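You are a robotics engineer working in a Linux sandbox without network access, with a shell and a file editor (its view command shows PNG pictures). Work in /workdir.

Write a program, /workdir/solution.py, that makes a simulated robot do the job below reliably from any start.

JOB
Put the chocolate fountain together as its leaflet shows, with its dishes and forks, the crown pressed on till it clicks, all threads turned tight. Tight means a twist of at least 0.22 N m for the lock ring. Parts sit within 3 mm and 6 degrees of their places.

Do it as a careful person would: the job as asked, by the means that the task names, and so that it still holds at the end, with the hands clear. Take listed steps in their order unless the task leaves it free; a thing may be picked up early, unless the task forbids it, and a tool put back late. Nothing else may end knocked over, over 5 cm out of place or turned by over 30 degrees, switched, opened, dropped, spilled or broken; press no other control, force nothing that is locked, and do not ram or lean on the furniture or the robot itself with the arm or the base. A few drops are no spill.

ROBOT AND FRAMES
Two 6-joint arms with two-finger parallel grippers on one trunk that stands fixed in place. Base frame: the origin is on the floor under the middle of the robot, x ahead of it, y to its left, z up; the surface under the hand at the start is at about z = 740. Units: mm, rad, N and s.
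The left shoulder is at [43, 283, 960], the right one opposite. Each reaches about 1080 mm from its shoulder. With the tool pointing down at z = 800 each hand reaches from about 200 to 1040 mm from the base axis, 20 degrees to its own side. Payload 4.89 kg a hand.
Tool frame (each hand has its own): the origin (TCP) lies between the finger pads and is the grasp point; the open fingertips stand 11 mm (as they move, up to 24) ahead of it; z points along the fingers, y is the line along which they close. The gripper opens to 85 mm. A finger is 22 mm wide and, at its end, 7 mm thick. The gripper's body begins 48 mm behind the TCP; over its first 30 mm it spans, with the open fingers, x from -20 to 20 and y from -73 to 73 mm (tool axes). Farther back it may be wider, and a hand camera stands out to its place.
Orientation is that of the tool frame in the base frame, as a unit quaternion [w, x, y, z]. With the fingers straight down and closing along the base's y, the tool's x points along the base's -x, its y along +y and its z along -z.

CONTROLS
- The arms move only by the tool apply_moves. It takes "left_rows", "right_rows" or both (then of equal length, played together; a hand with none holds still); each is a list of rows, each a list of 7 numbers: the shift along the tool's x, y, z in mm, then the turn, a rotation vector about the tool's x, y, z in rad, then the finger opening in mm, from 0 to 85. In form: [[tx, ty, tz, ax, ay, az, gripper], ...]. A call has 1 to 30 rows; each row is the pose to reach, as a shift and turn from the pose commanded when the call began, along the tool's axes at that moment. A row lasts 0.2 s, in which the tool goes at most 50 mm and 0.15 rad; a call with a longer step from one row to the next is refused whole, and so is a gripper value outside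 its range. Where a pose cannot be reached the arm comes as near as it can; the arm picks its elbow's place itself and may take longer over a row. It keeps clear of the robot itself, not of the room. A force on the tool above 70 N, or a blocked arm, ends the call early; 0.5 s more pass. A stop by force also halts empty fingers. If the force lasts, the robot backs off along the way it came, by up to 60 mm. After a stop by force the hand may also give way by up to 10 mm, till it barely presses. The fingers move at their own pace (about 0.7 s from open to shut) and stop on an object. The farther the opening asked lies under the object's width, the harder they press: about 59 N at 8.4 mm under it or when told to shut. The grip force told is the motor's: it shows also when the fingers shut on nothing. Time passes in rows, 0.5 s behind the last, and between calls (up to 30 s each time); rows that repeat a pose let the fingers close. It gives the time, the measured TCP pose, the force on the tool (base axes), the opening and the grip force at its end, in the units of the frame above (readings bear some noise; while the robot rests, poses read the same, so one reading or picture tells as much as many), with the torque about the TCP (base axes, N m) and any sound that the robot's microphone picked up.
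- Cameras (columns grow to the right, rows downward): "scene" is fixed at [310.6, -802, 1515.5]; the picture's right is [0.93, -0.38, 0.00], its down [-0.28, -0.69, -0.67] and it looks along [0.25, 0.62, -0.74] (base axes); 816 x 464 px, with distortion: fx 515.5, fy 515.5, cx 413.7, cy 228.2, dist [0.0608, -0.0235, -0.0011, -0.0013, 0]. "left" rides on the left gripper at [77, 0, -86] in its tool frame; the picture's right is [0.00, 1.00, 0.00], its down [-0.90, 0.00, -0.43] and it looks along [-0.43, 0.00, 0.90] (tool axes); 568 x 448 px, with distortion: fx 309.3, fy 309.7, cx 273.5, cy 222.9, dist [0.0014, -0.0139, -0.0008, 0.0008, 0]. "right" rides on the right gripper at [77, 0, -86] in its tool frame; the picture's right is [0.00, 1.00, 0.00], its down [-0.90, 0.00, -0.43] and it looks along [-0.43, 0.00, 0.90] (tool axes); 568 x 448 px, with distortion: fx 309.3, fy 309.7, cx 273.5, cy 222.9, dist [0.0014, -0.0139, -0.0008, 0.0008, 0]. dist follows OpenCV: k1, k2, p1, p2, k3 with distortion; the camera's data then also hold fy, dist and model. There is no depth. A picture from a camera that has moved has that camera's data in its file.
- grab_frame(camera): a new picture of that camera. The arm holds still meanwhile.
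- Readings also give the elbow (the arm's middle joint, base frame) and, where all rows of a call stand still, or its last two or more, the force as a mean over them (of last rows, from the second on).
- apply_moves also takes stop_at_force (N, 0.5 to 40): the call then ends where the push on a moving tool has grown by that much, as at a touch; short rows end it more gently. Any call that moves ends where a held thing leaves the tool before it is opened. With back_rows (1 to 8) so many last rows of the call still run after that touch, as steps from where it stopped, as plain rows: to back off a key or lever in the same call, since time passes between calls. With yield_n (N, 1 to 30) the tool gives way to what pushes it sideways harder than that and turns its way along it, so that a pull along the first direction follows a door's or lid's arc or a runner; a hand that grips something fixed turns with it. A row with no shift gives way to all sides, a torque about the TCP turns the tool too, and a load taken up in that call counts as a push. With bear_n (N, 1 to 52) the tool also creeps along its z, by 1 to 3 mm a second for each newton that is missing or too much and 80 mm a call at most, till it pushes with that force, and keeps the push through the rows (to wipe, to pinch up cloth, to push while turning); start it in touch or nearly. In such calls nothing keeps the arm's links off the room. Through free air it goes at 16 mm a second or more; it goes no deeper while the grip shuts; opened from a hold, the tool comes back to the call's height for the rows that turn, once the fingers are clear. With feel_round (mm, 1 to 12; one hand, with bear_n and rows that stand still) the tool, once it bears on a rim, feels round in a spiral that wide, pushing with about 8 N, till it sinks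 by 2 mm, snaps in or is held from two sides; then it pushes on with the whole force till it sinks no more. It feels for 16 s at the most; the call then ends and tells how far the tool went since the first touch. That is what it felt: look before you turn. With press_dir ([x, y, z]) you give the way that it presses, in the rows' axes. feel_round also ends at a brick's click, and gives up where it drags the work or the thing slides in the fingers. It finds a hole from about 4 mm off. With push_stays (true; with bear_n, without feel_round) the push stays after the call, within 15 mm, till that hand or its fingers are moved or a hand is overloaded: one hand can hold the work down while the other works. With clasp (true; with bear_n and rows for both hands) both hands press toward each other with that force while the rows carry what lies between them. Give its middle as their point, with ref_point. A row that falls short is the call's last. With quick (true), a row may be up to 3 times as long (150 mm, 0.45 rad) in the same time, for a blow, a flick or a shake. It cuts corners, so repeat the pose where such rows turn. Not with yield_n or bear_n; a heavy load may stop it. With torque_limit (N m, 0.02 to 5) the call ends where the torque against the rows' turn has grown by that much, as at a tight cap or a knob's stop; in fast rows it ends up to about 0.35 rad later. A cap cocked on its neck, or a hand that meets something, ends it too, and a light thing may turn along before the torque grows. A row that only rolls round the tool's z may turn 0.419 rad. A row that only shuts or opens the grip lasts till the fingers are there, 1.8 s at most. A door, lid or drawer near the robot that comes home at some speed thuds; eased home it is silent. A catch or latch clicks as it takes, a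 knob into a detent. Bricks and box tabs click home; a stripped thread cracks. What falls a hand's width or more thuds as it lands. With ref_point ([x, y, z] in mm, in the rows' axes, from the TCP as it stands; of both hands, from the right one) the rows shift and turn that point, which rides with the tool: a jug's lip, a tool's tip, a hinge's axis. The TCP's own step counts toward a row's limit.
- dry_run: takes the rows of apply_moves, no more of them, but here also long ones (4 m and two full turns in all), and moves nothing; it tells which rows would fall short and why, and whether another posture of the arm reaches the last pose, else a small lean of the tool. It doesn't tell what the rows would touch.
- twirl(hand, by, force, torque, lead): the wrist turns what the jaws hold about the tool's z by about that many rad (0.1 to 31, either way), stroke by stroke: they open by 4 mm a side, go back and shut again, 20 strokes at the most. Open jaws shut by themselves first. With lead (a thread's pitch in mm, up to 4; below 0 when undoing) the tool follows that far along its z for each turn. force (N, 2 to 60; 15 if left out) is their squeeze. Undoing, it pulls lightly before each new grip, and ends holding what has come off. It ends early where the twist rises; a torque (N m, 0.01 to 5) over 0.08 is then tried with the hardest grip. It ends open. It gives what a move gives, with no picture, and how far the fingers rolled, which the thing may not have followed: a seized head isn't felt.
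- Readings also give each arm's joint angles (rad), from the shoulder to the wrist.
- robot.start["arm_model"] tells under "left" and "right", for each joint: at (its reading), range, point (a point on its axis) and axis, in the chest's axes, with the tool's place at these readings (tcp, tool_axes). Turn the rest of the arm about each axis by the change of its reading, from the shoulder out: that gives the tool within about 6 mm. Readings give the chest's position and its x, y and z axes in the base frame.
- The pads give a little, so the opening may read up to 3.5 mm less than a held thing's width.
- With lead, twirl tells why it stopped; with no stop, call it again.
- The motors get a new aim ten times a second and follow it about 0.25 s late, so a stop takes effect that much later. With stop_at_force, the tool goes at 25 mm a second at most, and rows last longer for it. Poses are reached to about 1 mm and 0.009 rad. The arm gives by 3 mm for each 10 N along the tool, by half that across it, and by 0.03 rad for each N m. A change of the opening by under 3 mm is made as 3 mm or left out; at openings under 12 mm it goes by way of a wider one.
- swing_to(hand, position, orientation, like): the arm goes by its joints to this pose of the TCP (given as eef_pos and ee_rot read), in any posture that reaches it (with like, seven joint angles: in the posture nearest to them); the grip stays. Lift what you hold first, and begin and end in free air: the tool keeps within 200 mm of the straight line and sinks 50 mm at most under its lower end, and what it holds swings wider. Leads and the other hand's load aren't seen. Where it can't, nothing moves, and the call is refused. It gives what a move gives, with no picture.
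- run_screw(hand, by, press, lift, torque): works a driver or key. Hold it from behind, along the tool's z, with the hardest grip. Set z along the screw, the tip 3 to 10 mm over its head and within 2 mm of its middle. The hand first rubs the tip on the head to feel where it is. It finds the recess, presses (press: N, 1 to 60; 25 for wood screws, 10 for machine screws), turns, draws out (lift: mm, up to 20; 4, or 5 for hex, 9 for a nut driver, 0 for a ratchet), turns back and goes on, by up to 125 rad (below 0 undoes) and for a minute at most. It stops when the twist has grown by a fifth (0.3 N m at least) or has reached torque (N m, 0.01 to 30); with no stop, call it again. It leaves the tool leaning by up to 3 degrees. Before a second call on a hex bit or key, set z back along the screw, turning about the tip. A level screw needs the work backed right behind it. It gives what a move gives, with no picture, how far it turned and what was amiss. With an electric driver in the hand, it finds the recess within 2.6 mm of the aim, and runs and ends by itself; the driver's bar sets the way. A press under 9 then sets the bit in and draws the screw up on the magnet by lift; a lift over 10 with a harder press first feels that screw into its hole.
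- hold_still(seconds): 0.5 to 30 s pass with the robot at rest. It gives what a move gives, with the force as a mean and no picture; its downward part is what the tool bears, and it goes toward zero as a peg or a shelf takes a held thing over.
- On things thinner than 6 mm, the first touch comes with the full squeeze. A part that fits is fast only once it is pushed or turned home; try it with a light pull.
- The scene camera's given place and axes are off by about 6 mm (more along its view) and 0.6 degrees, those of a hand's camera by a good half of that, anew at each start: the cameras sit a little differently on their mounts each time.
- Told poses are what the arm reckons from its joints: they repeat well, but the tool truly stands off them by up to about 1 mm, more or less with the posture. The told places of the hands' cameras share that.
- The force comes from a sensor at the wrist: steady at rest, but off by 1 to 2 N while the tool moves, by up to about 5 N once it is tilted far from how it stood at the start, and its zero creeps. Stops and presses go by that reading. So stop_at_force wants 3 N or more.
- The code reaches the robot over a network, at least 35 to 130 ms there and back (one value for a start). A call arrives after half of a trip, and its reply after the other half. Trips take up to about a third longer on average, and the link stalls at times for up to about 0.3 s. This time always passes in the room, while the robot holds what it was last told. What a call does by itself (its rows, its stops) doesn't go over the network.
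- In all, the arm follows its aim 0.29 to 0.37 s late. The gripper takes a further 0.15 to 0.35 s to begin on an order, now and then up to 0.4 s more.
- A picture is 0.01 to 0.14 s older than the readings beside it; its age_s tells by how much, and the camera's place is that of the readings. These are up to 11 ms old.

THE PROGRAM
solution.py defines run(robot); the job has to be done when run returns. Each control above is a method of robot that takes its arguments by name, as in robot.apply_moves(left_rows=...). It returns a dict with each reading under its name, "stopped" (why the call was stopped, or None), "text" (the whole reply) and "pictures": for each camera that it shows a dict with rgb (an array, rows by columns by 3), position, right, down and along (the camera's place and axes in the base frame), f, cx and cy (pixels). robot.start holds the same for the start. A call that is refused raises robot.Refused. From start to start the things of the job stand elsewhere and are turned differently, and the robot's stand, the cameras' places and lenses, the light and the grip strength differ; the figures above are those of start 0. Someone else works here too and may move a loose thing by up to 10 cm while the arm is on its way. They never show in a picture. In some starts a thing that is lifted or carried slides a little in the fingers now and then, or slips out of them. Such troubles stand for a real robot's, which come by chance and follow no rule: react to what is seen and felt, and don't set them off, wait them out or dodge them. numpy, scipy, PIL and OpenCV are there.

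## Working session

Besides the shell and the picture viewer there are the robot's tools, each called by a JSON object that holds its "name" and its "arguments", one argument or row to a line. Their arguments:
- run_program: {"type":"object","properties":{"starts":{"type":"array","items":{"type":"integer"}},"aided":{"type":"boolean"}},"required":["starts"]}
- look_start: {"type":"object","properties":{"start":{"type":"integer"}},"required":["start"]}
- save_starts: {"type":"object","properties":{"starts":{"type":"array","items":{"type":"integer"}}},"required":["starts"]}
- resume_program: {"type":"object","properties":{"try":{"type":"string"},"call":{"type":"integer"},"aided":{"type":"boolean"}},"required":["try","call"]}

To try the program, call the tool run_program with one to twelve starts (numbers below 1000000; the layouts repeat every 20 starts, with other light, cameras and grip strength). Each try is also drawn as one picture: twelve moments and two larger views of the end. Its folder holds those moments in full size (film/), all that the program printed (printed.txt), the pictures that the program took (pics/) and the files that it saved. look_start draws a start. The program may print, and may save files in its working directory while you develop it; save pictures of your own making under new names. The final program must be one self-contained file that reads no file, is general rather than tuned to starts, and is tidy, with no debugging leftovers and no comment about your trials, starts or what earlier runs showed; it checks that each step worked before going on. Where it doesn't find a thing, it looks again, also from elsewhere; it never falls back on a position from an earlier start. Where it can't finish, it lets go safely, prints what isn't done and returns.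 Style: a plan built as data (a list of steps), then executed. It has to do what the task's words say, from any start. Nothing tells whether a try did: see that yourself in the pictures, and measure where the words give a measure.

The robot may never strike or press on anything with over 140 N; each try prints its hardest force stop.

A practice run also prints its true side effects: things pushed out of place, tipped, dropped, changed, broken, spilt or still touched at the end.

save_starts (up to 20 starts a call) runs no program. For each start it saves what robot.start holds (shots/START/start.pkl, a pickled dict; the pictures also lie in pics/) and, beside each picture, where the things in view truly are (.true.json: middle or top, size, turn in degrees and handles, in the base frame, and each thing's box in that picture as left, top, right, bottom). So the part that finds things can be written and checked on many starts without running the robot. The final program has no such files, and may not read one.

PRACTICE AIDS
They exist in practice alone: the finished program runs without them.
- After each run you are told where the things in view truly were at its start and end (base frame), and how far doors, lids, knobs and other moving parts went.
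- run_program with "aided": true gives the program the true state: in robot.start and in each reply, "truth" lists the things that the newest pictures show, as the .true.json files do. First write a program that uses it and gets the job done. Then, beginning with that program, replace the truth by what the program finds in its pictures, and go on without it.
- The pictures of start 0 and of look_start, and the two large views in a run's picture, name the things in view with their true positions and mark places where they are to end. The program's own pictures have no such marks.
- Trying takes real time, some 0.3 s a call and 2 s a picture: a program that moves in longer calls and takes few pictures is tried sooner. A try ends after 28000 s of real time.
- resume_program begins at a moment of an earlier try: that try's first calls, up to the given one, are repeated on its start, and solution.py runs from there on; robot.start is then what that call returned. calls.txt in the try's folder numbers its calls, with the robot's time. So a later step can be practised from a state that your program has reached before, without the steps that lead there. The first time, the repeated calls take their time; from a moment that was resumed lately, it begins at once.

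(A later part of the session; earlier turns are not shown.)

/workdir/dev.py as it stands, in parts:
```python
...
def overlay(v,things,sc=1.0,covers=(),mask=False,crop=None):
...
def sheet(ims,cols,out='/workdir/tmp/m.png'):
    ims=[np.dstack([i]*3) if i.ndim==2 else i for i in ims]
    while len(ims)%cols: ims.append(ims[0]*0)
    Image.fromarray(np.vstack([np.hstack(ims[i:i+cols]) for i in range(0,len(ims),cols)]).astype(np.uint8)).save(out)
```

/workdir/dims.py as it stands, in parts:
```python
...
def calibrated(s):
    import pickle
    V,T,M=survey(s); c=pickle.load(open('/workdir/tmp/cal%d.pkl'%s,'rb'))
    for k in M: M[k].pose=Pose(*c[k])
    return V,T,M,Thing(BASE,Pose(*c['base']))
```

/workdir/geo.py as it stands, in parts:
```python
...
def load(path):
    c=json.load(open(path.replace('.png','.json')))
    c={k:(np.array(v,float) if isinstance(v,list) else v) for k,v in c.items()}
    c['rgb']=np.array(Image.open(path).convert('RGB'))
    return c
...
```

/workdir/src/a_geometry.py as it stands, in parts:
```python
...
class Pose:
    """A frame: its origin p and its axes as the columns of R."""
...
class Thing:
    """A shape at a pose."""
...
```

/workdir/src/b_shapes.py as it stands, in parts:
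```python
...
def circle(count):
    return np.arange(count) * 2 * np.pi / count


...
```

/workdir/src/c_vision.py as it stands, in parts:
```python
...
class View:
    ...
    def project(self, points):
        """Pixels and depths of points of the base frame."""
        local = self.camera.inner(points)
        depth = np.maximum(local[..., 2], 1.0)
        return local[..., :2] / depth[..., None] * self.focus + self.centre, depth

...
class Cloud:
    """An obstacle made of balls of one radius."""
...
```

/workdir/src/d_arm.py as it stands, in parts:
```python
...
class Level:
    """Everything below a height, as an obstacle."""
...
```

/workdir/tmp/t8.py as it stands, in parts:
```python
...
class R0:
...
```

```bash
        return top + 30 - tool.outer([(x, y, 24) for x in (-11, 11) for y in (-20, 20)])[:, 2].min()

    def setting(self, arm, tool, load, seat):
        """The cost and the tool pose of the best way to set a load on its seat."""
        tools = [carrying(tool, load, self.place_of(seat), spin) for spin in circle(24)]
        obstacles = [obstacle for obstacle in self.obstacles(arm) if obstacle is not load.source]
        costs = strain(arm, tools, seat.entry + 25, self.gape(load.shape), obstacles)
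        costs += 0.05 * np.abs(wrap(circle(24)))
        return costs.min(), tools[costs.argmin()]

    def choose(self, things, seat, arms):
        """The best of these things to take for a seat, as (arm, thing, index of the way, of the pose)."""
        best = (np.inf, None)
        for arm, thing in itertools.product(arms, things):
            extra = 0.4 * (length(arm.aim.p - arm.home.p) < 10) + max(0, -arm.sign * thing.middle[1]) / 300
            for way, (cost, tools) in enumerate(grips(thing)):
                if cost + extra >= best[0]:
                    continue
                costs = strain(arm, tools, self.headroom(thing, tools[0]), self.gape(thing.shape),
                               self.obstacles(arm), target=thing)
                tool, cost = tools[costs.argmin()], cost + extra + costs.min()
                if cost < best[0]:
                    load = Thing(thing.shape, tool.inverse() @ thing.pose, thing)
                    cost += self.setting(arm, tool, load, seat)[0]
                    best = min(best, (cost, (arm, thing, way, costs.argmin())), key=lambda entry: entry[0])
        if not best[1]:
            raise Impasse(f'there is no way to take the {seat.part.name}')
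        note('choice', round(best[0], 2), best[1][0].side, best[1][1].middle, attitude_angles(list(grips(best[1][1]))[best[1][2]][1][best[1][3]].R))  #dev
        return best[1]

    def take(self, seat):
        """Picks up a part for the seat and gives the arm that holds it."""
        part = seat.part
        arm, thing, way, index = self.choose([t for t in self.loose if t.shape is part], seat, self.arms)

        def grasp():
            return list(grips(thing))[way][1][index]

        rise = UP * self.headroom(thing, grasp())
        arm.opening = self.gape(part)
        self.travel(arm, grasp() + rise)
        self.sight(thing, arm.look())
        arm.glide(grasp() + rise - UP * 12)
        self.retreat = grasp() + rise
        if arm.creep(grasp(), 6) and arm.tool.p[2] - grasp().p[2] > 3:
            raise Setback(f'the hand met something on its way down to the {part.name}')
        self.sight(thing, arm.look())
        arm.set_fingers(part.width - 9)
        note('grip', arm.width, arm.tool.p - grasp().p)  #dev
        if abs(arm.width - part.width) > min(3.5, part.width / 2):
            raise Setback(f'the fingers did not get hold of the {part.name}')
        self.loose.remove(thing)
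        arm.held = Thing(part, arm.tool.inverse() @ thing.pose)
        if part is not BASIN:
            arm.held.pose.p[1] -= arm.held.pose.outer(UP * np.mean(part.band))[1]
        arm.glide(arm.aim + rise, step=12)
        self.retreat = None
        return arm

    def lower(self, arm, seat):
        """Aims the held part at its seat and lets it down; tells whether it got there."""
        def tool(height):
            return carrying(arm.aim, arm.held, self.place_of(seat) + UP * height)

        def short():
            return (arm.tool @ arm.held.pose).p[2] - self.place_of(seat)[2] > seat.proud + 3

        for _ in range(3):
            view = arm.look()
            self.sight_fountain(view, [self.sight_load(arm, view)])
            goal = tool(seat.entry + 10)
            off = length((goal.p - arm.aim.p)[:2]) + 60 * length(turn_vector(goal.R @ arm.aim.R.T))
            arm.glide(goal if off < 3 else tool(seat.entry + 20), step=10)
            if off < 3:
                break
        self.retreat = tool(seat.entry + 25)
        arm.creep(tool(-4))
        note('down', (arm.tool @ arm.held.pose).p - self.place_of(seat))  #dev
        if short():
            arm.bear_down(12, feel_round=5)
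            arm.creep(arm.aim + UP * (tool(-4).p[2] - arm.aim.p[2]))
            note('felt', (arm.tool @ arm.held.pose).p - self.place_of(seat))  #dev
        return not short()

    def let_go(self, arm):
        """Opens the fingers and gives the thing that they held, where it is now."""
        thing, arm.held = Thing(arm.held.shape, arm.tool @ arm.held.pose), None
        arm.set_fingers(self.gape(thing.shape))
        return thing

    def check(self, seat, thing, view):
        """Whether the picture shows the thing on its seat."""
        fit([thing], [view], [1.5, 1.5, 1.5, 0.02, 0.02, 0 if thing.shape.round else 0.3], covers=self.fountain)
        quality, coverage = match(thing, [view], self.fountain)
        off = thing.pose.p - self.place_of(seat)
        note('check', seat.part.name, round(quality, 2), round(coverage, 2), off, round(np.degrees(thing.pose.lean), 1), show=(view, [thing, *self.fountain]), check=thing)  #dev
        return quality > SEEN and length(off[:2]) < 4 and -4 < off[2] < seat.proud + 3.5 and thing.pose.lean < 0.1

    def assemble(self, attempt, seat):
        """Takes a part from the table and sets it on its seat."""
        self.hunt(seat.part)
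        arm = self.take(seat)
        cost, tool = self.setting(arm, arm.aim, arm.held, seat)
        self.travel(arm, tool + UP * (seat.entry + 25))
        for _ in range(4):
            if self.lower(arm, seat):
                break
            arm.glide(self.retreat, step=8)
        else:
            raise Setback(f'the {seat.part.name} does not go onto its seat')
        thing = self.let_go(arm)
        arm.glide(arm.aim + UP * max(seat.entry + 25, self.headroom(thing, arm.aim)), step=12)
        self.retreat = None
        if not self.check(seat, thing, arm.look()):
            raise Setback(f'the {seat.part.name} is not on its seat')
        self.fitted[seat] = thing

    def over(self, point, opening, rise):
        """Brings an arm, fingers down, to rise over the pose that has its fingertips at the point."""
        tools = [Pose(point + UP * fingertip(opening), attitude(yaw)) for yaw in (-0.6, 0, 0.6)]
        costs = [strain(arm, [tool + UP * 20 for tool in tools], rise, opening, self.obstacles(arm))
                 + length(arm.aim.p - point) / 500 for arm in self.arms]
        which, index = np.unravel_index(np.argmin(costs), np.shape(costs))
        arm = self.arms[which]
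        arm.opening = opening
        self.travel(arm, tools[index] + UP * rise)
        self.sight_fountain(arm.look())
        return arm

    def tighten(self, attempt, seat, torque):
        """Turns the lock ring down its thread till the twist reaches torque."""
        ring = self.fitted[seat]
        height = UP * (ring.pose.p[2] - self.place_of(seat)[2])
        arm = self.over(self.place_of(seat) + height + UP * 5, 66.0, 60)
        goal = Pose(self.place_of(seat) + height + UP * (4 + fingertip(RING.width)), arm.aim.R)
        self.retreat = goal + UP * 60
        arm.glide(goal + UP * 30)
        arm.creep(goal)
        for _ in range(5):
            reply = self.robot.twirl(hand=arm.side, by=25, force=15, torque=torque, lead=2)
            arm.follow(reply, None)
            said(arm, reply, {'twirl': 1})  #dev
            if 'rose to the torque' in reply['text']:
                break
        tight = 'rose to the torque' in reply['text']
        ring.pose = Pose(self.place_of(seat))
        arm.glide(arm.aim + UP * 60, step=12)
        self.retreat = None
        view = arm.look()
        self.sight_fountain(view)
        if not (tight and self.check(Seat(RING, seat.foot, 0), ring, view)):
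            raise Setback('the lock ring is not tight')

    def press(self, attempt, seat):
        """Presses the crown down by its rim till it clicks."""
        arm = self.over(self.place_of(seat) + UP * CROWN.height, 34.0, 40)
        goal = Pose(self.place_of(seat) + UP * (CROWN.height + fingertip(34)), arm.aim.R)
        self.retreat = goal + UP * 40
        arm.glide(goal + UP * 15)
        arm.creep(goal - UP * 3, 5)
        clicked = any('snap' in arm.bear_down(force)['text'] for force in (25, 40, 52))
        arm.glide(self.retreat, step=10)
        self.retreat = None
        if not clicked:
            raise Setback('the crown has not clicked')

    def recover(self):
        """After a setback: gets the hands empty and out into the open."""
        raise Impasse('no recovery yet')


# ---------------------------------------------------------------- the plan

RING_SEAT = Seat(RING, (0, 0, 65), entry=43, proud=9)
CROWN_SEAT = Seat(CROWN, (0, 0, 200.5), entry=12, proud=2.5)

PLAN = [
    ('find the base and the parts', Job.survey),
    *((f'dish {n} into its well', Job.assemble, Seat(DISH, (*well, 16), entry=12)) for n, well in enumerate(WELLS, 1)),
    ('basin over the boss', Job.assemble, Seat(BASIN, (0, 0, 62), entry=46)),
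    ('lock ring onto the boss', Job.assemble, RING_SEAT),
    ('lock ring turned tight', Job.tighten, RING_SEAT, 0.32),
    ('auger onto the drive pin', Job.assemble, Seat(AUGER, (0, 0, 94), entry=14)),
    ('tower over the auger', Job.assemble, Seat(TOWER, (0, 0, 79), entry=129)),
    ('large tier onto the tower', Job.assemble, Seat(LARGE_TIER, (0, 0, 101), entry=110)),
    ('medium tier onto the tower', Job.assemble, Seat(MEDIUM_TIER, (0, 0, 133), entry=78)),
    ('small tier onto the tower', Job.assemble, Seat(SMALL_TIER, (0, 0, 163), entry=48)),
    ('crown onto the tower', Job.assemble, CROWN_SEAT),
    ('crown pressed till it clicks', Job.press, CROWN_SEAT),
    *((f'fork {n} into its holder', Job.assemble, Seat(FORK, (*hole, 28), entry=56)) for n, hole in enumerate(HOLES, 1)),
]


def carry_out(job, action, arguments, attempts=6):
    for attempt in range(attempts):
        try:
            return action(job, attempt, *arguments)
        except Setback as setback:
            print(f'  {setback}')
            job.recover()
    raise Impasse(f'it failed {attempts} times')


def run(robot):
    job = Job(robot)
    watch(job)  #dev
    for index, (name, action, *arguments) in enumerate(PLAN):
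        try:
            carry_out(job, action, arguments)
            print(f'done: {name}')
        except Impasse as reason:
            print(f'Stopped, as {reason}. Not done: ' + '; '.join(step[0] for step in PLAN[index:]))
            break
    for arm in job.arms:
        job.park(arm)
E
cat > devtail.py <<'E'


# ======== development aids
import pickle, time as _time
np.set_printoptions(precision=1, suppress=True, linewidth=220, legacy='1.25')
_D = {'truth': None, 'n': 0, 'job': None, 'last': {}, 'clock': 0, 'log': [], 'save': True}
_NAMES = {'dish': 'dip dish', 'basin': 'steel basin', 'auger': 'plastic auger', 'tower': 'steel tower', 'crown': 'fountain crown', 'fork': 'dipping fork'}
def watch(job): _D['job'] = job
def said(arm, reply, options):
    _D['clock'] = reply['clock']
    extra = [l[:260] for l in reply['text'].split('\n') if l and not l.startswith(('left', 'right', 'chest', 'clock'))]
    extra = [e.replace("the commanded pose now lies on the row's line, as far along as the tool got", '') for e in extra]
    if extra: print('    said t=%.0f' % reply['clock'], arm.tool.p, 'w', arm.width, 'F', reply[arm.side + '_force'], extra)
def shot(arm, view, reply):
    _D['truth'] = reply.get('truth'); _D['n'] += 1; view.n = _D['n']
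    job = _D['job']
    _D['log'].append(dict(n=view.n, side=arm.side, tool=(arm.tool.p, arm.tool.R), width=arm.width, mount=(arm.mount.pose.p, arm.mount.pose.R), truth=_D['truth'],
        held=arm.held and (arm.held.shape.name, arm.held.pose.p, arm.held.pose.R), things=[(getattr(t.shape, 'name', 'base' if t.shape is BASE else 'leaflet'), t.pose.p, t.pose.R) for t in job.things]))
    pickle.dump(_D['log'], open('log.pkl', 'wb'))
    for thing in job.loose:
        t = _true(thing)
        if t and len([u for u in _D['truth'] if u['name'] == t['name']]) == thing.shape.count and length(thing.middle - t['centre']) > 6 and not getattr(thing, 'told', 0):
            thing.told = 1; print('    TRUTH elsewhere', t['name'], t['centre'], t['tilt'], 'believed', thing.middle, 'pic', view.n, 'tool', arm.tool.p)
def _true(thing):
    name = getattr(thing.shape, 'name', 'fountain base'); name = _NAMES.get(name, name)
    L = [t for t in _D['truth'] or [] if t['name'] == name]
    return min(L, key=lambda t: length(thing.middle - t['centre'])) if L else None
def note(*a, show=None, check=None):
    if check is not None and _true(check):
        t = _true(check); a += ('| err', check.middle - t['centre'], 'tilt', t['tilt'], round(np.degrees(check.pose.lean), 1))
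    if show and _D['save']:
        v, things = show; sc = 1.0; im = v.rgb.astype(np.uint8).copy()
        for k, t in enumerate(things):
            for p in v.project(v.edges_of(t, things)[0])[0][::2]: cv2.circle(im, tuple(np.round(p * 4).astype(int)), 2, (0, 255, 0) if k == 0 else (0, 160, 255), -1, cv2.LINE_AA, 2)
        cv2.imwrite('ov%03d_%s.jpg' % (v.n, a[0]), im[::-1, ::-1, ::-1]); a += ('#%d' % v.n,)
    print('   ', *a, flush=True)
E
cat > build.py <<'E'
import glob,sys
s=''.join(open(f).read() for f in sorted(glob.glob('/workdir/src/*.py')))
if 'final' in sys.argv: s=''.join(l for l in s.splitlines(True) if not l.rstrip().endswith('#dev'))
else: s+=open('/workdir/devtail.py').read()
open('/workdir/solution.py','w').write(s); compile(s,'solution.py','exec'); print(len(s.splitlines()),'lines')
E
python3 - <<'E'
p='/workdir/src/a_geometry.py'; s=open(p).read()
s=s.replace('''    pose: Pose

    @property
    def middle''','''    pose: Pose
    source: object = None

    @property
    def middle''')
open(p,'w').write(s)
p='/workdir/dev.py'; s=open(p).read()
s=s.replace("*.py'))))\n","*.py')))+open('/workdir/devtail.py').read())\n_D['save']=False\n")
open(p,'w').write(s)
E
cat > tmp/t8.py <<'E'
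# offline survey + planning on the recorded layouts
from dims import *
import pickle, dev
NM={'dip dish':DISH,'steel basin':BASIN,'lock ring':RING,'plastic auger':AUGER,'steel tower':TOWER,'large tier':LARGE_TIER,'medium tier':MEDIUM_TIER,'small tier':SMALL_TIER,'fountain crown':CROWN,'dipping fork':FORK}
class R0:
    start=pickle.load(open('/workdir/shots/0/start.pkl','rb'))
if __name__=='__main__':
  for s in map(int,sys.argv[1:]):
    V,T,M,b=calibrated(s); job=Job(R0); t0=time.time(); L=[]
    dev.note=lambda *a,**k:L.append(a)
    raw=[view(v.path,Mount()) for v in V[8:12]]; b0=job.find_base(raw); job.base=b
    job.find_leaflets(raw); n0=len(job.leaflets); L=[l for l in L if l[0]!='leaflet']
    job.find_leaflets(V); t1=time.time(); job.find_parts(PARTS,V,*TABLE_CORNERS); t2=time.time(); job.clutter=find_clutter(V,job.things)
    bad=[]
    for t in T:
        if t['name'] in NM:
            e=min([length(x.middle-t['centre']) for x in job.loose if x.shape is NM[t['name']]]+[999])
            if e>2.5: bad.append((t['name'],round(e,1)))
    print(s,L[0][1][:2],'%.0f'%length(b0.pose.p-b.pose.p),'leaf',n0,[(l[1],l[2][:2].round()) for l in L if l[0]=='leaflet' and l[3]],max([l[1] for l in L if l[0]=='leaflet' and not l[3]]+[0]),'low',[l[1:3] for l in L if l[0]=='found'][-3:],'BAD',bad,'clutter',job.clutter.tree.n,'t %.0f %.0f %.0f'%(t1-t0,t2-t1,time.time()-t2),flush=True)
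    pickle.dump(dict(base=(b.pose.p,b.pose.R),leaf=[(t.pose.p,t.pose.R) for t in job.leaflets],loose=[(t.shape.name,t.pose.p,t.pose.R) for t in job.loose],clutter=job.clutter.tree.data),open('/workdir/tmp/scene%d.pkl'%s,'wb'))
E
./py tmp/t8.py 0 7 > tmp/o1 2>&1 & ./py tmp/t8.py 12 13 > tmp/o2 2>&1; wait; cat tmp/o1 tmp/o2
```

```text
0 [0.4, 0.09] 2 leaf 2 [(0.51, array([ 895., -132.])), (0.3, array([896., 702.]))] 0.35 low [('fork', 0.3), ('auger', 0.28), ('tower', 0.26)] BAD [('dipping fork', 90.7)] clutter 206 t 12 43 0
7 [0.37, 0.1] 3 leaf 2 [(0.58, array([ 946., -165.]))] 0.39 low [('fork', 0.34), ('auger', 0.24), ('tower', 0.22)] BAD [('steel tower', 2.5)] clutter 175 t 8 44 0
12 [0.51, 0.1] 1 leaf 1 [(0.6, array([953., -80.])), (0.35, array([947., 752.]))] 0.4 low [('large tier', 0.29), ('tower', 0.27), ('auger', 0.27)] BAD [] clutter 193 t 10 51 0
13 [0.48, 0.08] 2 leaf 2 [(0.49, array([795., -25.])), (0.4, array([797., 802.]))] 0.4 low [('small tier', 0.35), ('auger', 0.29), ('tower', 0.28)] BAD [] clutter 104 t 12 39 0
```

```bash
cd /workdir; cat > tmp/t9.py <<'E'
from t8 import *
def scene(s):
    d=pickle.load(open('/workdir/tmp/scene%d.pkl'%s,'rb')); job=Job(R0); P={p.name:p for p in PARTS}
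    job.base=Thing(BASE,Pose(*d['base'])); job.leaflets=[Thing(LEAFLET,Pose(*l)) for l in d['leaf']]; job.loose=[Thing(P[n],Pose(p,R)) for n,p,R in d['loose']]; job.clutter=Cloud(d['clutter'],6); job.floor=Level(TABLE); return job
if __name__=='__main__':
  ims=[]
  for s in map(int,sys.argv[1:]):
    V,T,M,b=calibrated(s); job=scene(s)
    for v in (V[0],V[9],V[11]):
        im=np.ascontiguousarray(overlay(v,job.things)[::-1,::-1]); px=v.project(job.clutter.tree.data[:-2])[0]
        for p in px: cv2.circle(im,tuple(p.astype(int).clip(-999,999)),1,(255,0,255),-1)
        ims.append(im[::-1,::-1])
  sheet(ims,3)
E
cd tmp; ../py t9.py 0 7
```

```text
(no output)
```

View /workdir/tmp/m.png

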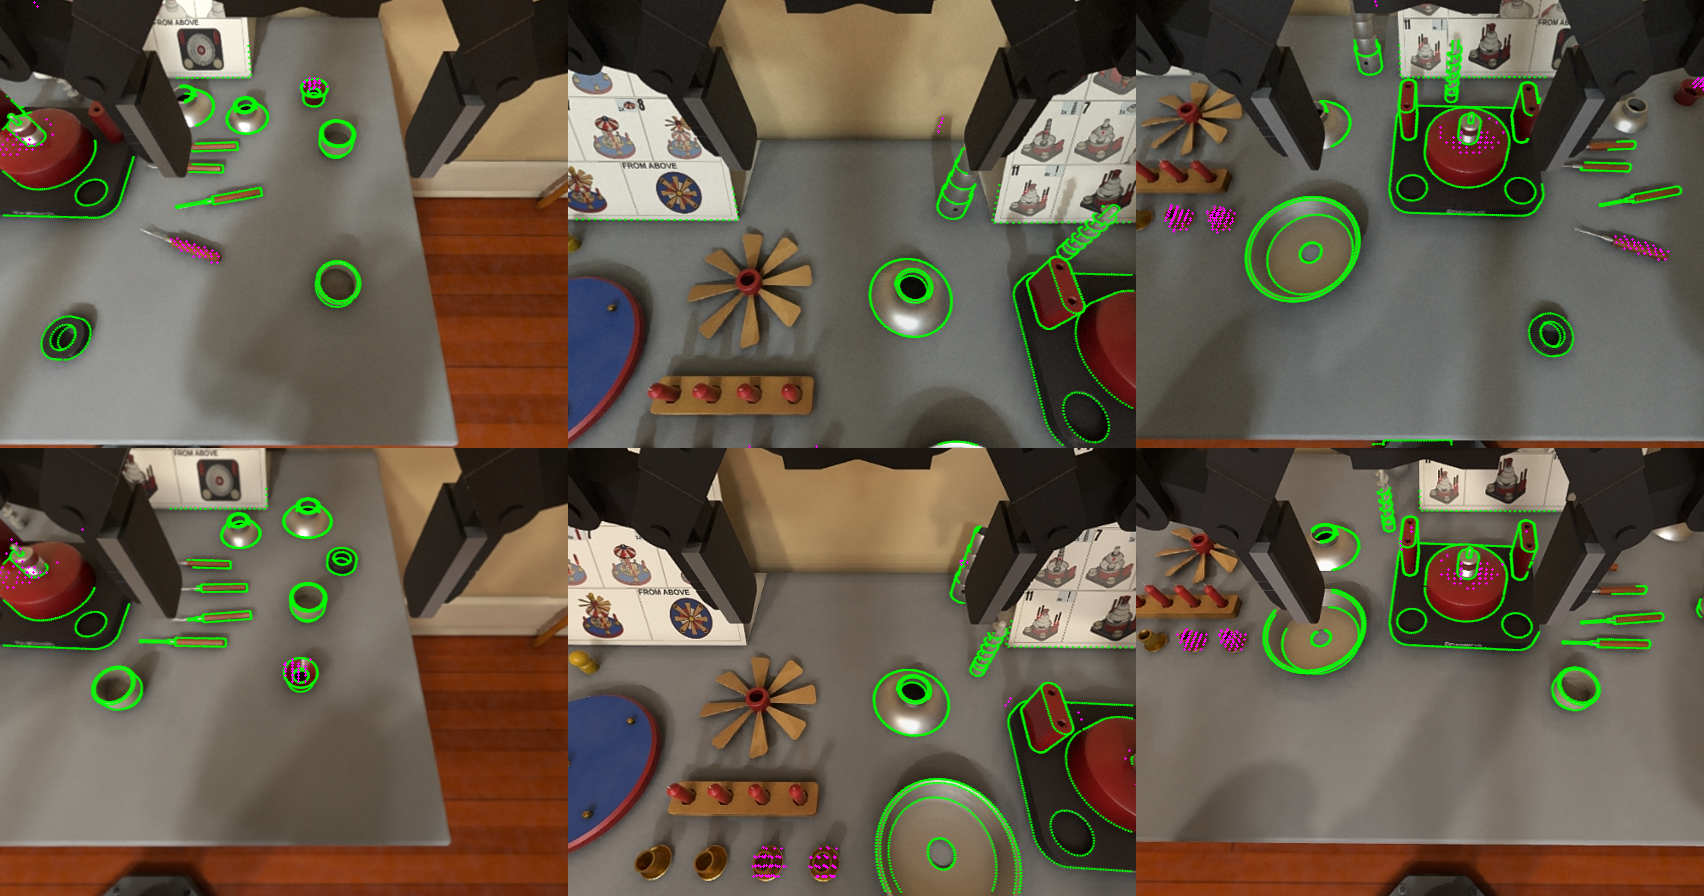

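```bash
cd /workdir; ls; wc -l src/*.py; cat src/a_geometry.py src/b_shapes.py
```

```text
build.py
dev.py
devtail.py
dimfit.py
dims.py
geo.py
lib0.py
lib1.py
mont.py
pics
py
runs
shots
solution.py
src
start0
tmp
  289 src/a_geometry.py
  101 src/b_shapes.py
  312 src/c_vision.py
  283 src/d_arm.py
  447 src/e_job.py
 1432 total
"""Puts the chocolate fountain together as its leaflet shows.

The parts are found by matching models of their edges to the pictures of the hand cameras, which
are first calibrated on the fountain's base. Grasps and paths are chosen by reach and clearance.
The job itself is the list PLAN at the end of the file. Units: mm, rad, N.
"""
import itertools
from dataclasses import dataclass, field

import cv2
import numpy as np
from scipy.spatial import cKDTree
from scipy.spatial.transform import Rotation

TABLE = 740.0
UP = np.array([0.0, 0.0, 1.0])
FAR = 40.0  # distances are only told apart up to this


# ---------------------------------------------------------------- geometry

def turn(vector):
    return Rotation.from_rotvec(vector).as_matrix()


def turn_vector(matrix):
    return Rotation.from_matrix(matrix).as_rotvec()


def length(vectors):
    return np.linalg.norm(vectors, axis=-1)


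def unit(vectors):
    return vectors / (length(vectors)[..., None] + 1e-12)


def wrap(angle):
    return (angle + np.pi) % (2 * np.pi) - np.pi


def attitude(yaw, pitch=0.0, roll=0.0):
    """Tool axes with the fingers down, then leant toward the heading yaw by pitch."""
    return turn(UP * yaw) @ turn([roll, -pitch, 0]) @ np.diag([-1.0, 1.0, -1.0])


class Pose:
    """A frame: its origin p and its axes as the columns of R."""

    def __init__(self, p=(0, 0, 0), R=None):
        self.p = np.array(p, float)
        self.R = np.eye(3) if R is None else R

    def __matmul__(self, other):
        return Pose(self.outer(other.p), self.R @ other.R)

    def __add__(self, shift):
        return Pose(self.p + shift, self.R)

    @property
    def axis(self):
        return self.R[:, 2]

    @property
    def lean(self):
        return np.arccos(np.clip(self.R[2, 2], -1, 1))

    def inverse(self):
        return Pose(-self.R.T @ self.p, self.R.T)

    def outer(self, points):
        return np.asarray(points) @ self.R.T + self.p

    def inner(self, points):
        return (np.asarray(points) - self.p) @ self.R


def outline(radius, core=(0, 0), spacing=3.0):
    """Points round a rounded rectangle (a circle if core is nil), with their outward normals."""
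    count = int(np.ceil(max(radius, 5) * np.pi / 2 / spacing))
    angles = (np.arange(4 * count) + 0.5) * np.pi / 2 / count
    normals = [np.c_[np.cos(angles), np.sin(angles)]]
    centres = [np.sign(normals[0]) * core]
    for across, side in itertools.product((0, 1), (-1, 1)):
        count = int(2 * core[1 - across] / spacing)
        normal, along = np.eye(2)[across] * side, np.eye(2)[1 - across]
        steps = ((np.arange(count) + 0.5) * 2 / max(count, 1) - 1)[:, None]
        normals.append(np.tile(normal, (count, 1)))
        centres.append((normal + along * steps) * core)
    return np.vstack(centres) + radius * np.vstack(normals), np.vstack(normals)


def rim(radius, z, at=(0, 0), core=(0, 0)):
    """A level edge, as rows of point and tangent."""
    points, normals = outline(radius, core)
    ones = np.ones(len(points))
    return np.c_[points + at, z * ones, -normals[:, 1], normals[:, 0], 0 * ones]


def line(start, end, spacing=3.0):
    """A straight edge, as rows of point and tangent."""
    start, span = np.array(start, float), np.subtract(end, start, dtype=float)
    count = int(np.ceil(length(span) / spacing))
    points = start + span * (np.arange(count)[:, None] + 0.5) / count
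    return np.c_[points, np.tile(unit(span), (count, 1))]


class Solid:
    """An anticlockwise profile [(r, z), ...] swept round the z axis or round a rectangle."""

    CELL = 0.25

    def __init__(self, profile, at=(0, 0), core=(0, 0)):
        self.at, self.core = np.array(at, float), np.array(core, float)
        self.starts = np.array(profile, float)
        self.spans = np.roll(self.starts, -1, 0) - self.starts
        self.normals = unit(self.spans[:, ::-1] * [1, -1])
        self.low = self.starts[:, 1].min() - FAR
        self.table = self._distance_table()
        self.edges, self.faces = self._mesh()

    def _surface(self):
        """Indices of the profile's sides, less the one that lies on the axis."""
        return np.flatnonzero((self.starts[:, 0] > 0) | (self.spans[:, 0] != 0))

    def _distance_table(self):
        r_end, z_end = self.starts.max(0) + FAR
        grid = np.stack(np.meshgrid(np.arange(0, r_end, self.CELL),
                                    np.arange(self.low, z_end, self.CELL), indexing='ij'), -1)
        distance, inside = np.full(grid.shape[:2], FAR), np.zeros(grid.shape[:2], bool)
        for i in self._surface():
            offset, span = grid - self.starts[i], self.spans[i]
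            share = np.clip(offset @ span / (span @ span), 0, 1)
            distance = np.minimum(distance, length(offset - share[..., None] * span))
            if span[1]:
                level = (offset[..., 1] + 1e-6) / span[1]
                inside ^= (level >= 0) & (level < 1) & (offset[..., 0] < level * span[0])
        return np.where(inside, -distance, distance).astype(np.float32)

    def _mesh(self):
        """Edges that may form the silhouette, and the normals of the faces on their two sides."""
        def raised(directions, normal):
            return np.c_[directions * normal[0], np.full(len(directions), normal[1])]

        angles = (np.arange(64) + 0.5) * np.pi / 32
        before, here, after = (np.c_[np.cos(angles + a), np.sin(angles + a)]
                               for a in (-np.pi / 64, 0, np.pi / 64))
        edges, faces = [], []
        for i in self._surface():
            (r, z), normal = self.starts[i], self.normals[i]
            if r > 0:
                outward = outline(r, self.core)[1]
                edges.append(rim(r, z, self.at, self.core))
                faces.append(np.c_[raised(outward, self.normals[i - 1]), raised(outward, normal)])
            if normal[0]:
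                for r, z, dr, dz in line(self.starts[i], self.starts[i] + self.spans[i]):
                    xy = self.at + np.sign(here) * self.core + r * here
                    edges.append(np.c_[xy, np.full(64, z), raised(here, (dr, dz))])
                    faces.append(np.c_[raised(before, normal), raised(after, normal)])
        return np.vstack(edges), np.vstack(faces)

    def silhouette(self, eye):
        sight = eye - self.edges[:, :3]
        first = np.einsum('ij,ij->i', self.faces[:, :3], sight)
        second = np.einsum('ij,ij->i', self.faces[:, 3:], sight)
        return self.edges[first * second < 0]

    def distance(self, points):
        xy = np.maximum(np.abs(points[..., :2] - self.at) - self.core, 0)
        rows = np.hypot(xy[..., 0], xy[..., 1]) / self.CELL + 0.5
        columns = (points[..., 2] - self.low) / self.CELL + 0.5
        return self.table[np.minimum(rows, len(self.table) - 1).astype(int),
                          np.clip(columns, 0, self.table.shape[1] - 1).astype(int)]


class Flight:
    """The auger's right-handed screw blade."""

    def __init__(self, radius, lead, low, high, thickness):
        self.radius, self.lead, self.low, self.high = radius, lead, low, high
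        self.thickness = thickness
        angles = np.arange(0, (high - low) / lead * 2 * np.pi, 0.27)
        rise = lead / (2 * np.pi)
        points = np.c_[radius * np.cos(angles), radius * np.sin(angles), low + rise * angles]
        self.edges = np.c_[points, unit(np.gradient(points, axis=0))]

    def silhouette(self, eye):
        return self.edges

    def distance(self, points):
        x, y, z = np.moveaxis(points, -1, 0)
        phase = wrap((z - self.low) / self.lead * 2 * np.pi - np.arctan2(y, x))
        return np.max([np.abs(phase) * self.lead / (2 * np.pi) - self.thickness / 2,
                       np.hypot(x, y) - self.radius, self.low - z, z - self.high], 0)


class Wedge:
    """The leaflet, leaning back along x from its foot, with the room that its stand takes."""

    def __init__(self, width, height, slope, depth):
        self.width, self.depth = width, depth
        self.rise = np.array([np.cos(slope), 0, np.sin(slope)])
        self.top = height * self.rise
        side = np.array([0, width / 2, 0])
        corners = [-side, side, side + self.top, self.top - side]
        self.edges = np.vstack([line(corners[i - 1], corners[i], 10) for i in range(4)])

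    def silhouette(self, eye):
        return self.edges

    def distance(self, points):
        x, y, z = np.moveaxis(points, -1, 0)
        return np.max([z * self.rise[0] - x * self.rise[2], np.abs(y) - self.width / 2,
                       z - self.top[2], x - self.depth], 0)


class Shape:
    """What a thing looks like: solids, further edges on them, and spots of a telling tint.

    The mark is a spot near which its tint always shows; it rules out most places at a glance.
    """

    def __init__(self, solids, edges, mark, spots=()):
        self.solids, self.mark, self.spots = solids, mark, spots
        self.edges = np.vstack([np.zeros((0, 6)), *edges])
        self.hull = np.vstack([solid.edges[:, :3] for solid in solids])
        self.radius = length(self.hull[:, :2]).max()
        self.height = self.hull[:, 2].max()
        self.middle = UP * self.height / 2
        self._sketches = {}

    def distance(self, points):
        return np.min([solid.distance(points) for solid in self.solids], 0)

    def edges_from(self, eye):
        """The edges that an eye at this place sees, in the shape's own frame."""
        edges = np.vstack([self.edges] + [solid.silhouette(eye) for solid in self.solids])
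        edges = edges[length(np.cross(edges[:, 3:], unit(eye - edges[:, :3]))) > 0.3]
        return edges[unhidden(edges[:, :3], eye, self.distance)]

    def sketch_from(self, eye):
        """A few of those edges, remembered for each rough direction of view."""
        key = tuple(np.round(unit(eye - self.middle) * 7).astype(int))
        if key not in self._sketches:
            edges = self.edges_from(self.middle + unit(np.array(key, float)) * max(400, 4 * self.radius))
            self._sketches[key] = edges[np.linspace(0, len(edges) - 1, 90).astype(int)] \
                if len(edges) > 90 else edges
        return self._sketches[key]


def unhidden(points, eye, distance):
    """Which points have a free line of sight to the eye."""
    rays, ends = unit(eye - points), np.minimum(length(eye - points), 300)
    travelled, free = np.ones(len(points)), np.ones(len(points), bool)
    active = np.arange(len(points))
    for _ in range(40):
        if not len(active):
            break
        gap = distance(points[active] + rays[active] * travelled[active, None])
        free[active[gap < -0.4]] = False
        travelled[active] += np.maximum(gap, 1.0)
        active = active[(gap >= -0.4) & (travelled[active] < ends[active])]
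    return free


@dataclass(eq=False)
class Thing:
    """A shape at a pose."""
    shape: Shape
    pose: Pose
    source: object = None

    @property
    def middle(self):
        return self.pose.outer(self.shape.middle)

    def distance(self, points):
        local = self.pose.inner(points)
        result = np.full(local.shape[:-1], FAR)
        near = (np.abs(local - self.shape.middle)
                < np.array([self.shape.radius, self.shape.radius, self.shape.middle[2]]) + FAR).all(-1)
        result[near] = self.shape.distance(local[near])
        return result


def distance_to(things, points):
    return np.min([np.full(points.shape[:-1], FAR)] + [thing.distance(points) for thing in things], 0)


# ---------------------------------------------------------------- the things of the job

class Part(Shape):
    """A kind of loose part, with its axis along z and its foot at z = 0.

    width: what lies between the pads that hold it; band: the heights that the pads may cover;
    tilts: the leans of its axis in which it can rest on the table, the usual one first.
    """

    def __init__(self, name, count, width, band, tilts, *looks):
        super().__init__(*looks)
        self.name, self.count, self.width, self.band, self.tilts = name, count, width, band, tilts
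        self.round = not any(isinstance(solid, Flight) for solid in self.solids)

    def rests(self, tilts):
        """Poses on a table at z = 0, with the mark over the origin."""
        for tilt in tilts:
            tipped = turn([0, tilt, 0])
            origin = -tipped @ self.mark[1] * [1, 1, 0] - UP * (self.hull @ tipped[2]).min()
            headings = int(20 + self.height / 3) if 0.1 < tilt < 3 else 1
            spins = 1 if self.round else 6 if headings == 1 else 3
            for heading, spin in itertools.product(circle(headings), circle(spins)):
                yield Pose(R=turn(UP * heading)) @ Pose(origin, tipped @ turn(UP * spin))


def circle(count):
    return np.arange(count) * 2 * np.pi / count


def post(radius, low, high):
    return [(0, low), (radius, low), (radius, high), (0, high)]


def ring_of(tint, radius, z):
    return [(tint, (radius * np.cos(a), radius * np.sin(a), z)) for a in circle(4)]


def tier(name, dome, inner):
    """A dome, given from its edge inward, with a collar 12 mm high on top."""
    outer, foot = dome[-1]
    top = foot + 12
    under = [(r - 2.5, max(z - 2.5, 0)) for r, z in reversed(dome[:-2])]
    solid = Solid(dome + [(outer, top), (inner, top), (inner, foot - 2)] + under)
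    return Part(name, 1, 2 * outer, (foot + 2, top), [0], [solid],
                [rim(*dome[0]), rim(outer, top), rim(inner, top)], ('busy', (0, 0, top)))


WELLS = [(-83, -68.2), (83, -68.2)]
HOLES = [(-94, 80), (-94, 38), (94, 80), (94, 38)]
HOLDERS = [(-93.9, 59), (93.9, 59)]

BASE = Shape(
    [Solid(post(31.5, 2.4, 22.9), core=(86, 70)),
     Solid([(0, 23), (66, 23), (63.1, 58.3), (58, 62), (0, 62)]),
     Solid(post(14.9, 62, 92.8)),
     Solid(post(3.2, 93, 106.5)),
     *(Solid(post(11.6, 23, 83.1), at, (0, 23.1)) for at in HOLDERS)],
    [*(rim(22.9, 22.3, at) for at in WELLS),
     *(rim(11.6, z, at, (0, 23.1)) for at in HOLDERS for z in (23, 83.1))],
    ('red', (*HOLDERS[0], 80)),
    [*(('red', (*at, 80)) for at in 2 * HOLDERS), *ring_of('dark', 92, 23)])
LEAFLET = Shape(
    [Wedge(420, 297, np.radians(60), 240)], [], ('white', (5, 0, 8)),
    [('white', (s / 2, y, s * 0.866)) for s in (6, 100, 200, 290) for y in (0, -204, 204)])
DISH = Part(
    'dish', 2, 56, (14, 35), [0, np.pi / 2],
    [Solid([(0, 0), (22, 0), (22, 8), (27.6, 12), (28, 35), (24.7, 35), (24.7, 14), (19, 10), (0, 10)])],
    [rim(28, 35), rim(24.7, 35)], ('busy', (0, 0, 35)))
BASIN = Part(
    'basin', 1, 3.2, (13, 31), [0],
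    [Solid([(15.7, 0), (63, 0), (76.5, 31.5), (73, 31.5), (61.3, 3), (15.7, 3)])],
    [rim(76.5, 31.5), rim(72.2, 30.3), rim(61.3, 3.3), rim(15.7, 3)], ('busy', (0, 0, 3)))
RING = Part(
    'lock ring', 1, 51, (3, 14), [0],
    [Solid([(15, 0), (25.5, 0), (25.5, 14), (15, 14)])], [rim(15, 14)],
    ('dark', (0, 0, 7)), ring_of('dark', 20, 14))
AUGER = Part(
    'auger', 1, 21.6, (78, 106), [0, np.pi / 2],
    [Solid([(0, 0), (10.5, 0), (10.5, 16), (4.5, 16), (4.5, 114), (0, 114)]), Flight(11, 16, 19, 104, 2)],
    [rim(10.5, 16)], ('busy', (0, 0, 60)))
TOWER = Part(
    'tower', 1, 29.6, (104, 131), [0, 1.66],
    [Solid([(19, 0), (22.8, 0), (22.8, 40), (19.8, 40), (19.8, 70.5), (17.1, 70.5), (17.1, 100),
            (14.9, 100), (14.8, 131.7), (11.4, 131.7), (11.4, 30)])],
    [rim(22.8, 40), rim(19.8, 70.5), rim(17.1, 100), rim(14.8, 131.7), rim(11.4, 131.7)],
    ('busy', (0, 0, 120)))
LARGE_TIER = tier('large tier', [(56.9, 0), (50, 8.5), (40, 17), (30, 21.5), (23.7, 22)], 19.9)
MEDIUM_TIER = tier('medium tier', [(46.9, 0), (41, 7.5), (33, 15), (25, 19.5), (21.1, 20)], 17.2)
SMALL_TIER = tier('small tier', [(37, 0), (33, 6.5), (27, 13.5), (21.5, 17.5), (18.8, 18)], 14.9)
CROWN = Part(
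    'crown', 1, 47.6, (12, 32), [0, 1.39],
    [Solid([(15, 0), (19.5, 0), (19.5, 17), (23.5, 25), (21, 25), (11.2, 14.5), (15, 11)])],
    [rim(23.5, 25), rim(11.2, 14.5)], ('red', (0, 0, 20)), ring_of('red', 18, 21))
FORK = Part(
    'fork', 4, 12.4, (94, 114), [np.pi / 2],
    [Solid([(0, 0), (1.5, 0), (1.5, 44), (3, 44), (3, 56), (6.3, 56), (6.3, 132), (0, 132)])], [],
    ('orange', (0, 0, 94)),
    [*(('orange', (0, 0, z)) for z in (60, 76, 94, 112, 128)), *(('plain', (0, 0, z)) for z in (25, 46, 143))])
PARTS = [DISH, BASIN, RING, AUGER, TOWER, LARGE_TIER, MEDIUM_TIER, SMALL_TIER, CROWN, FORK]
```

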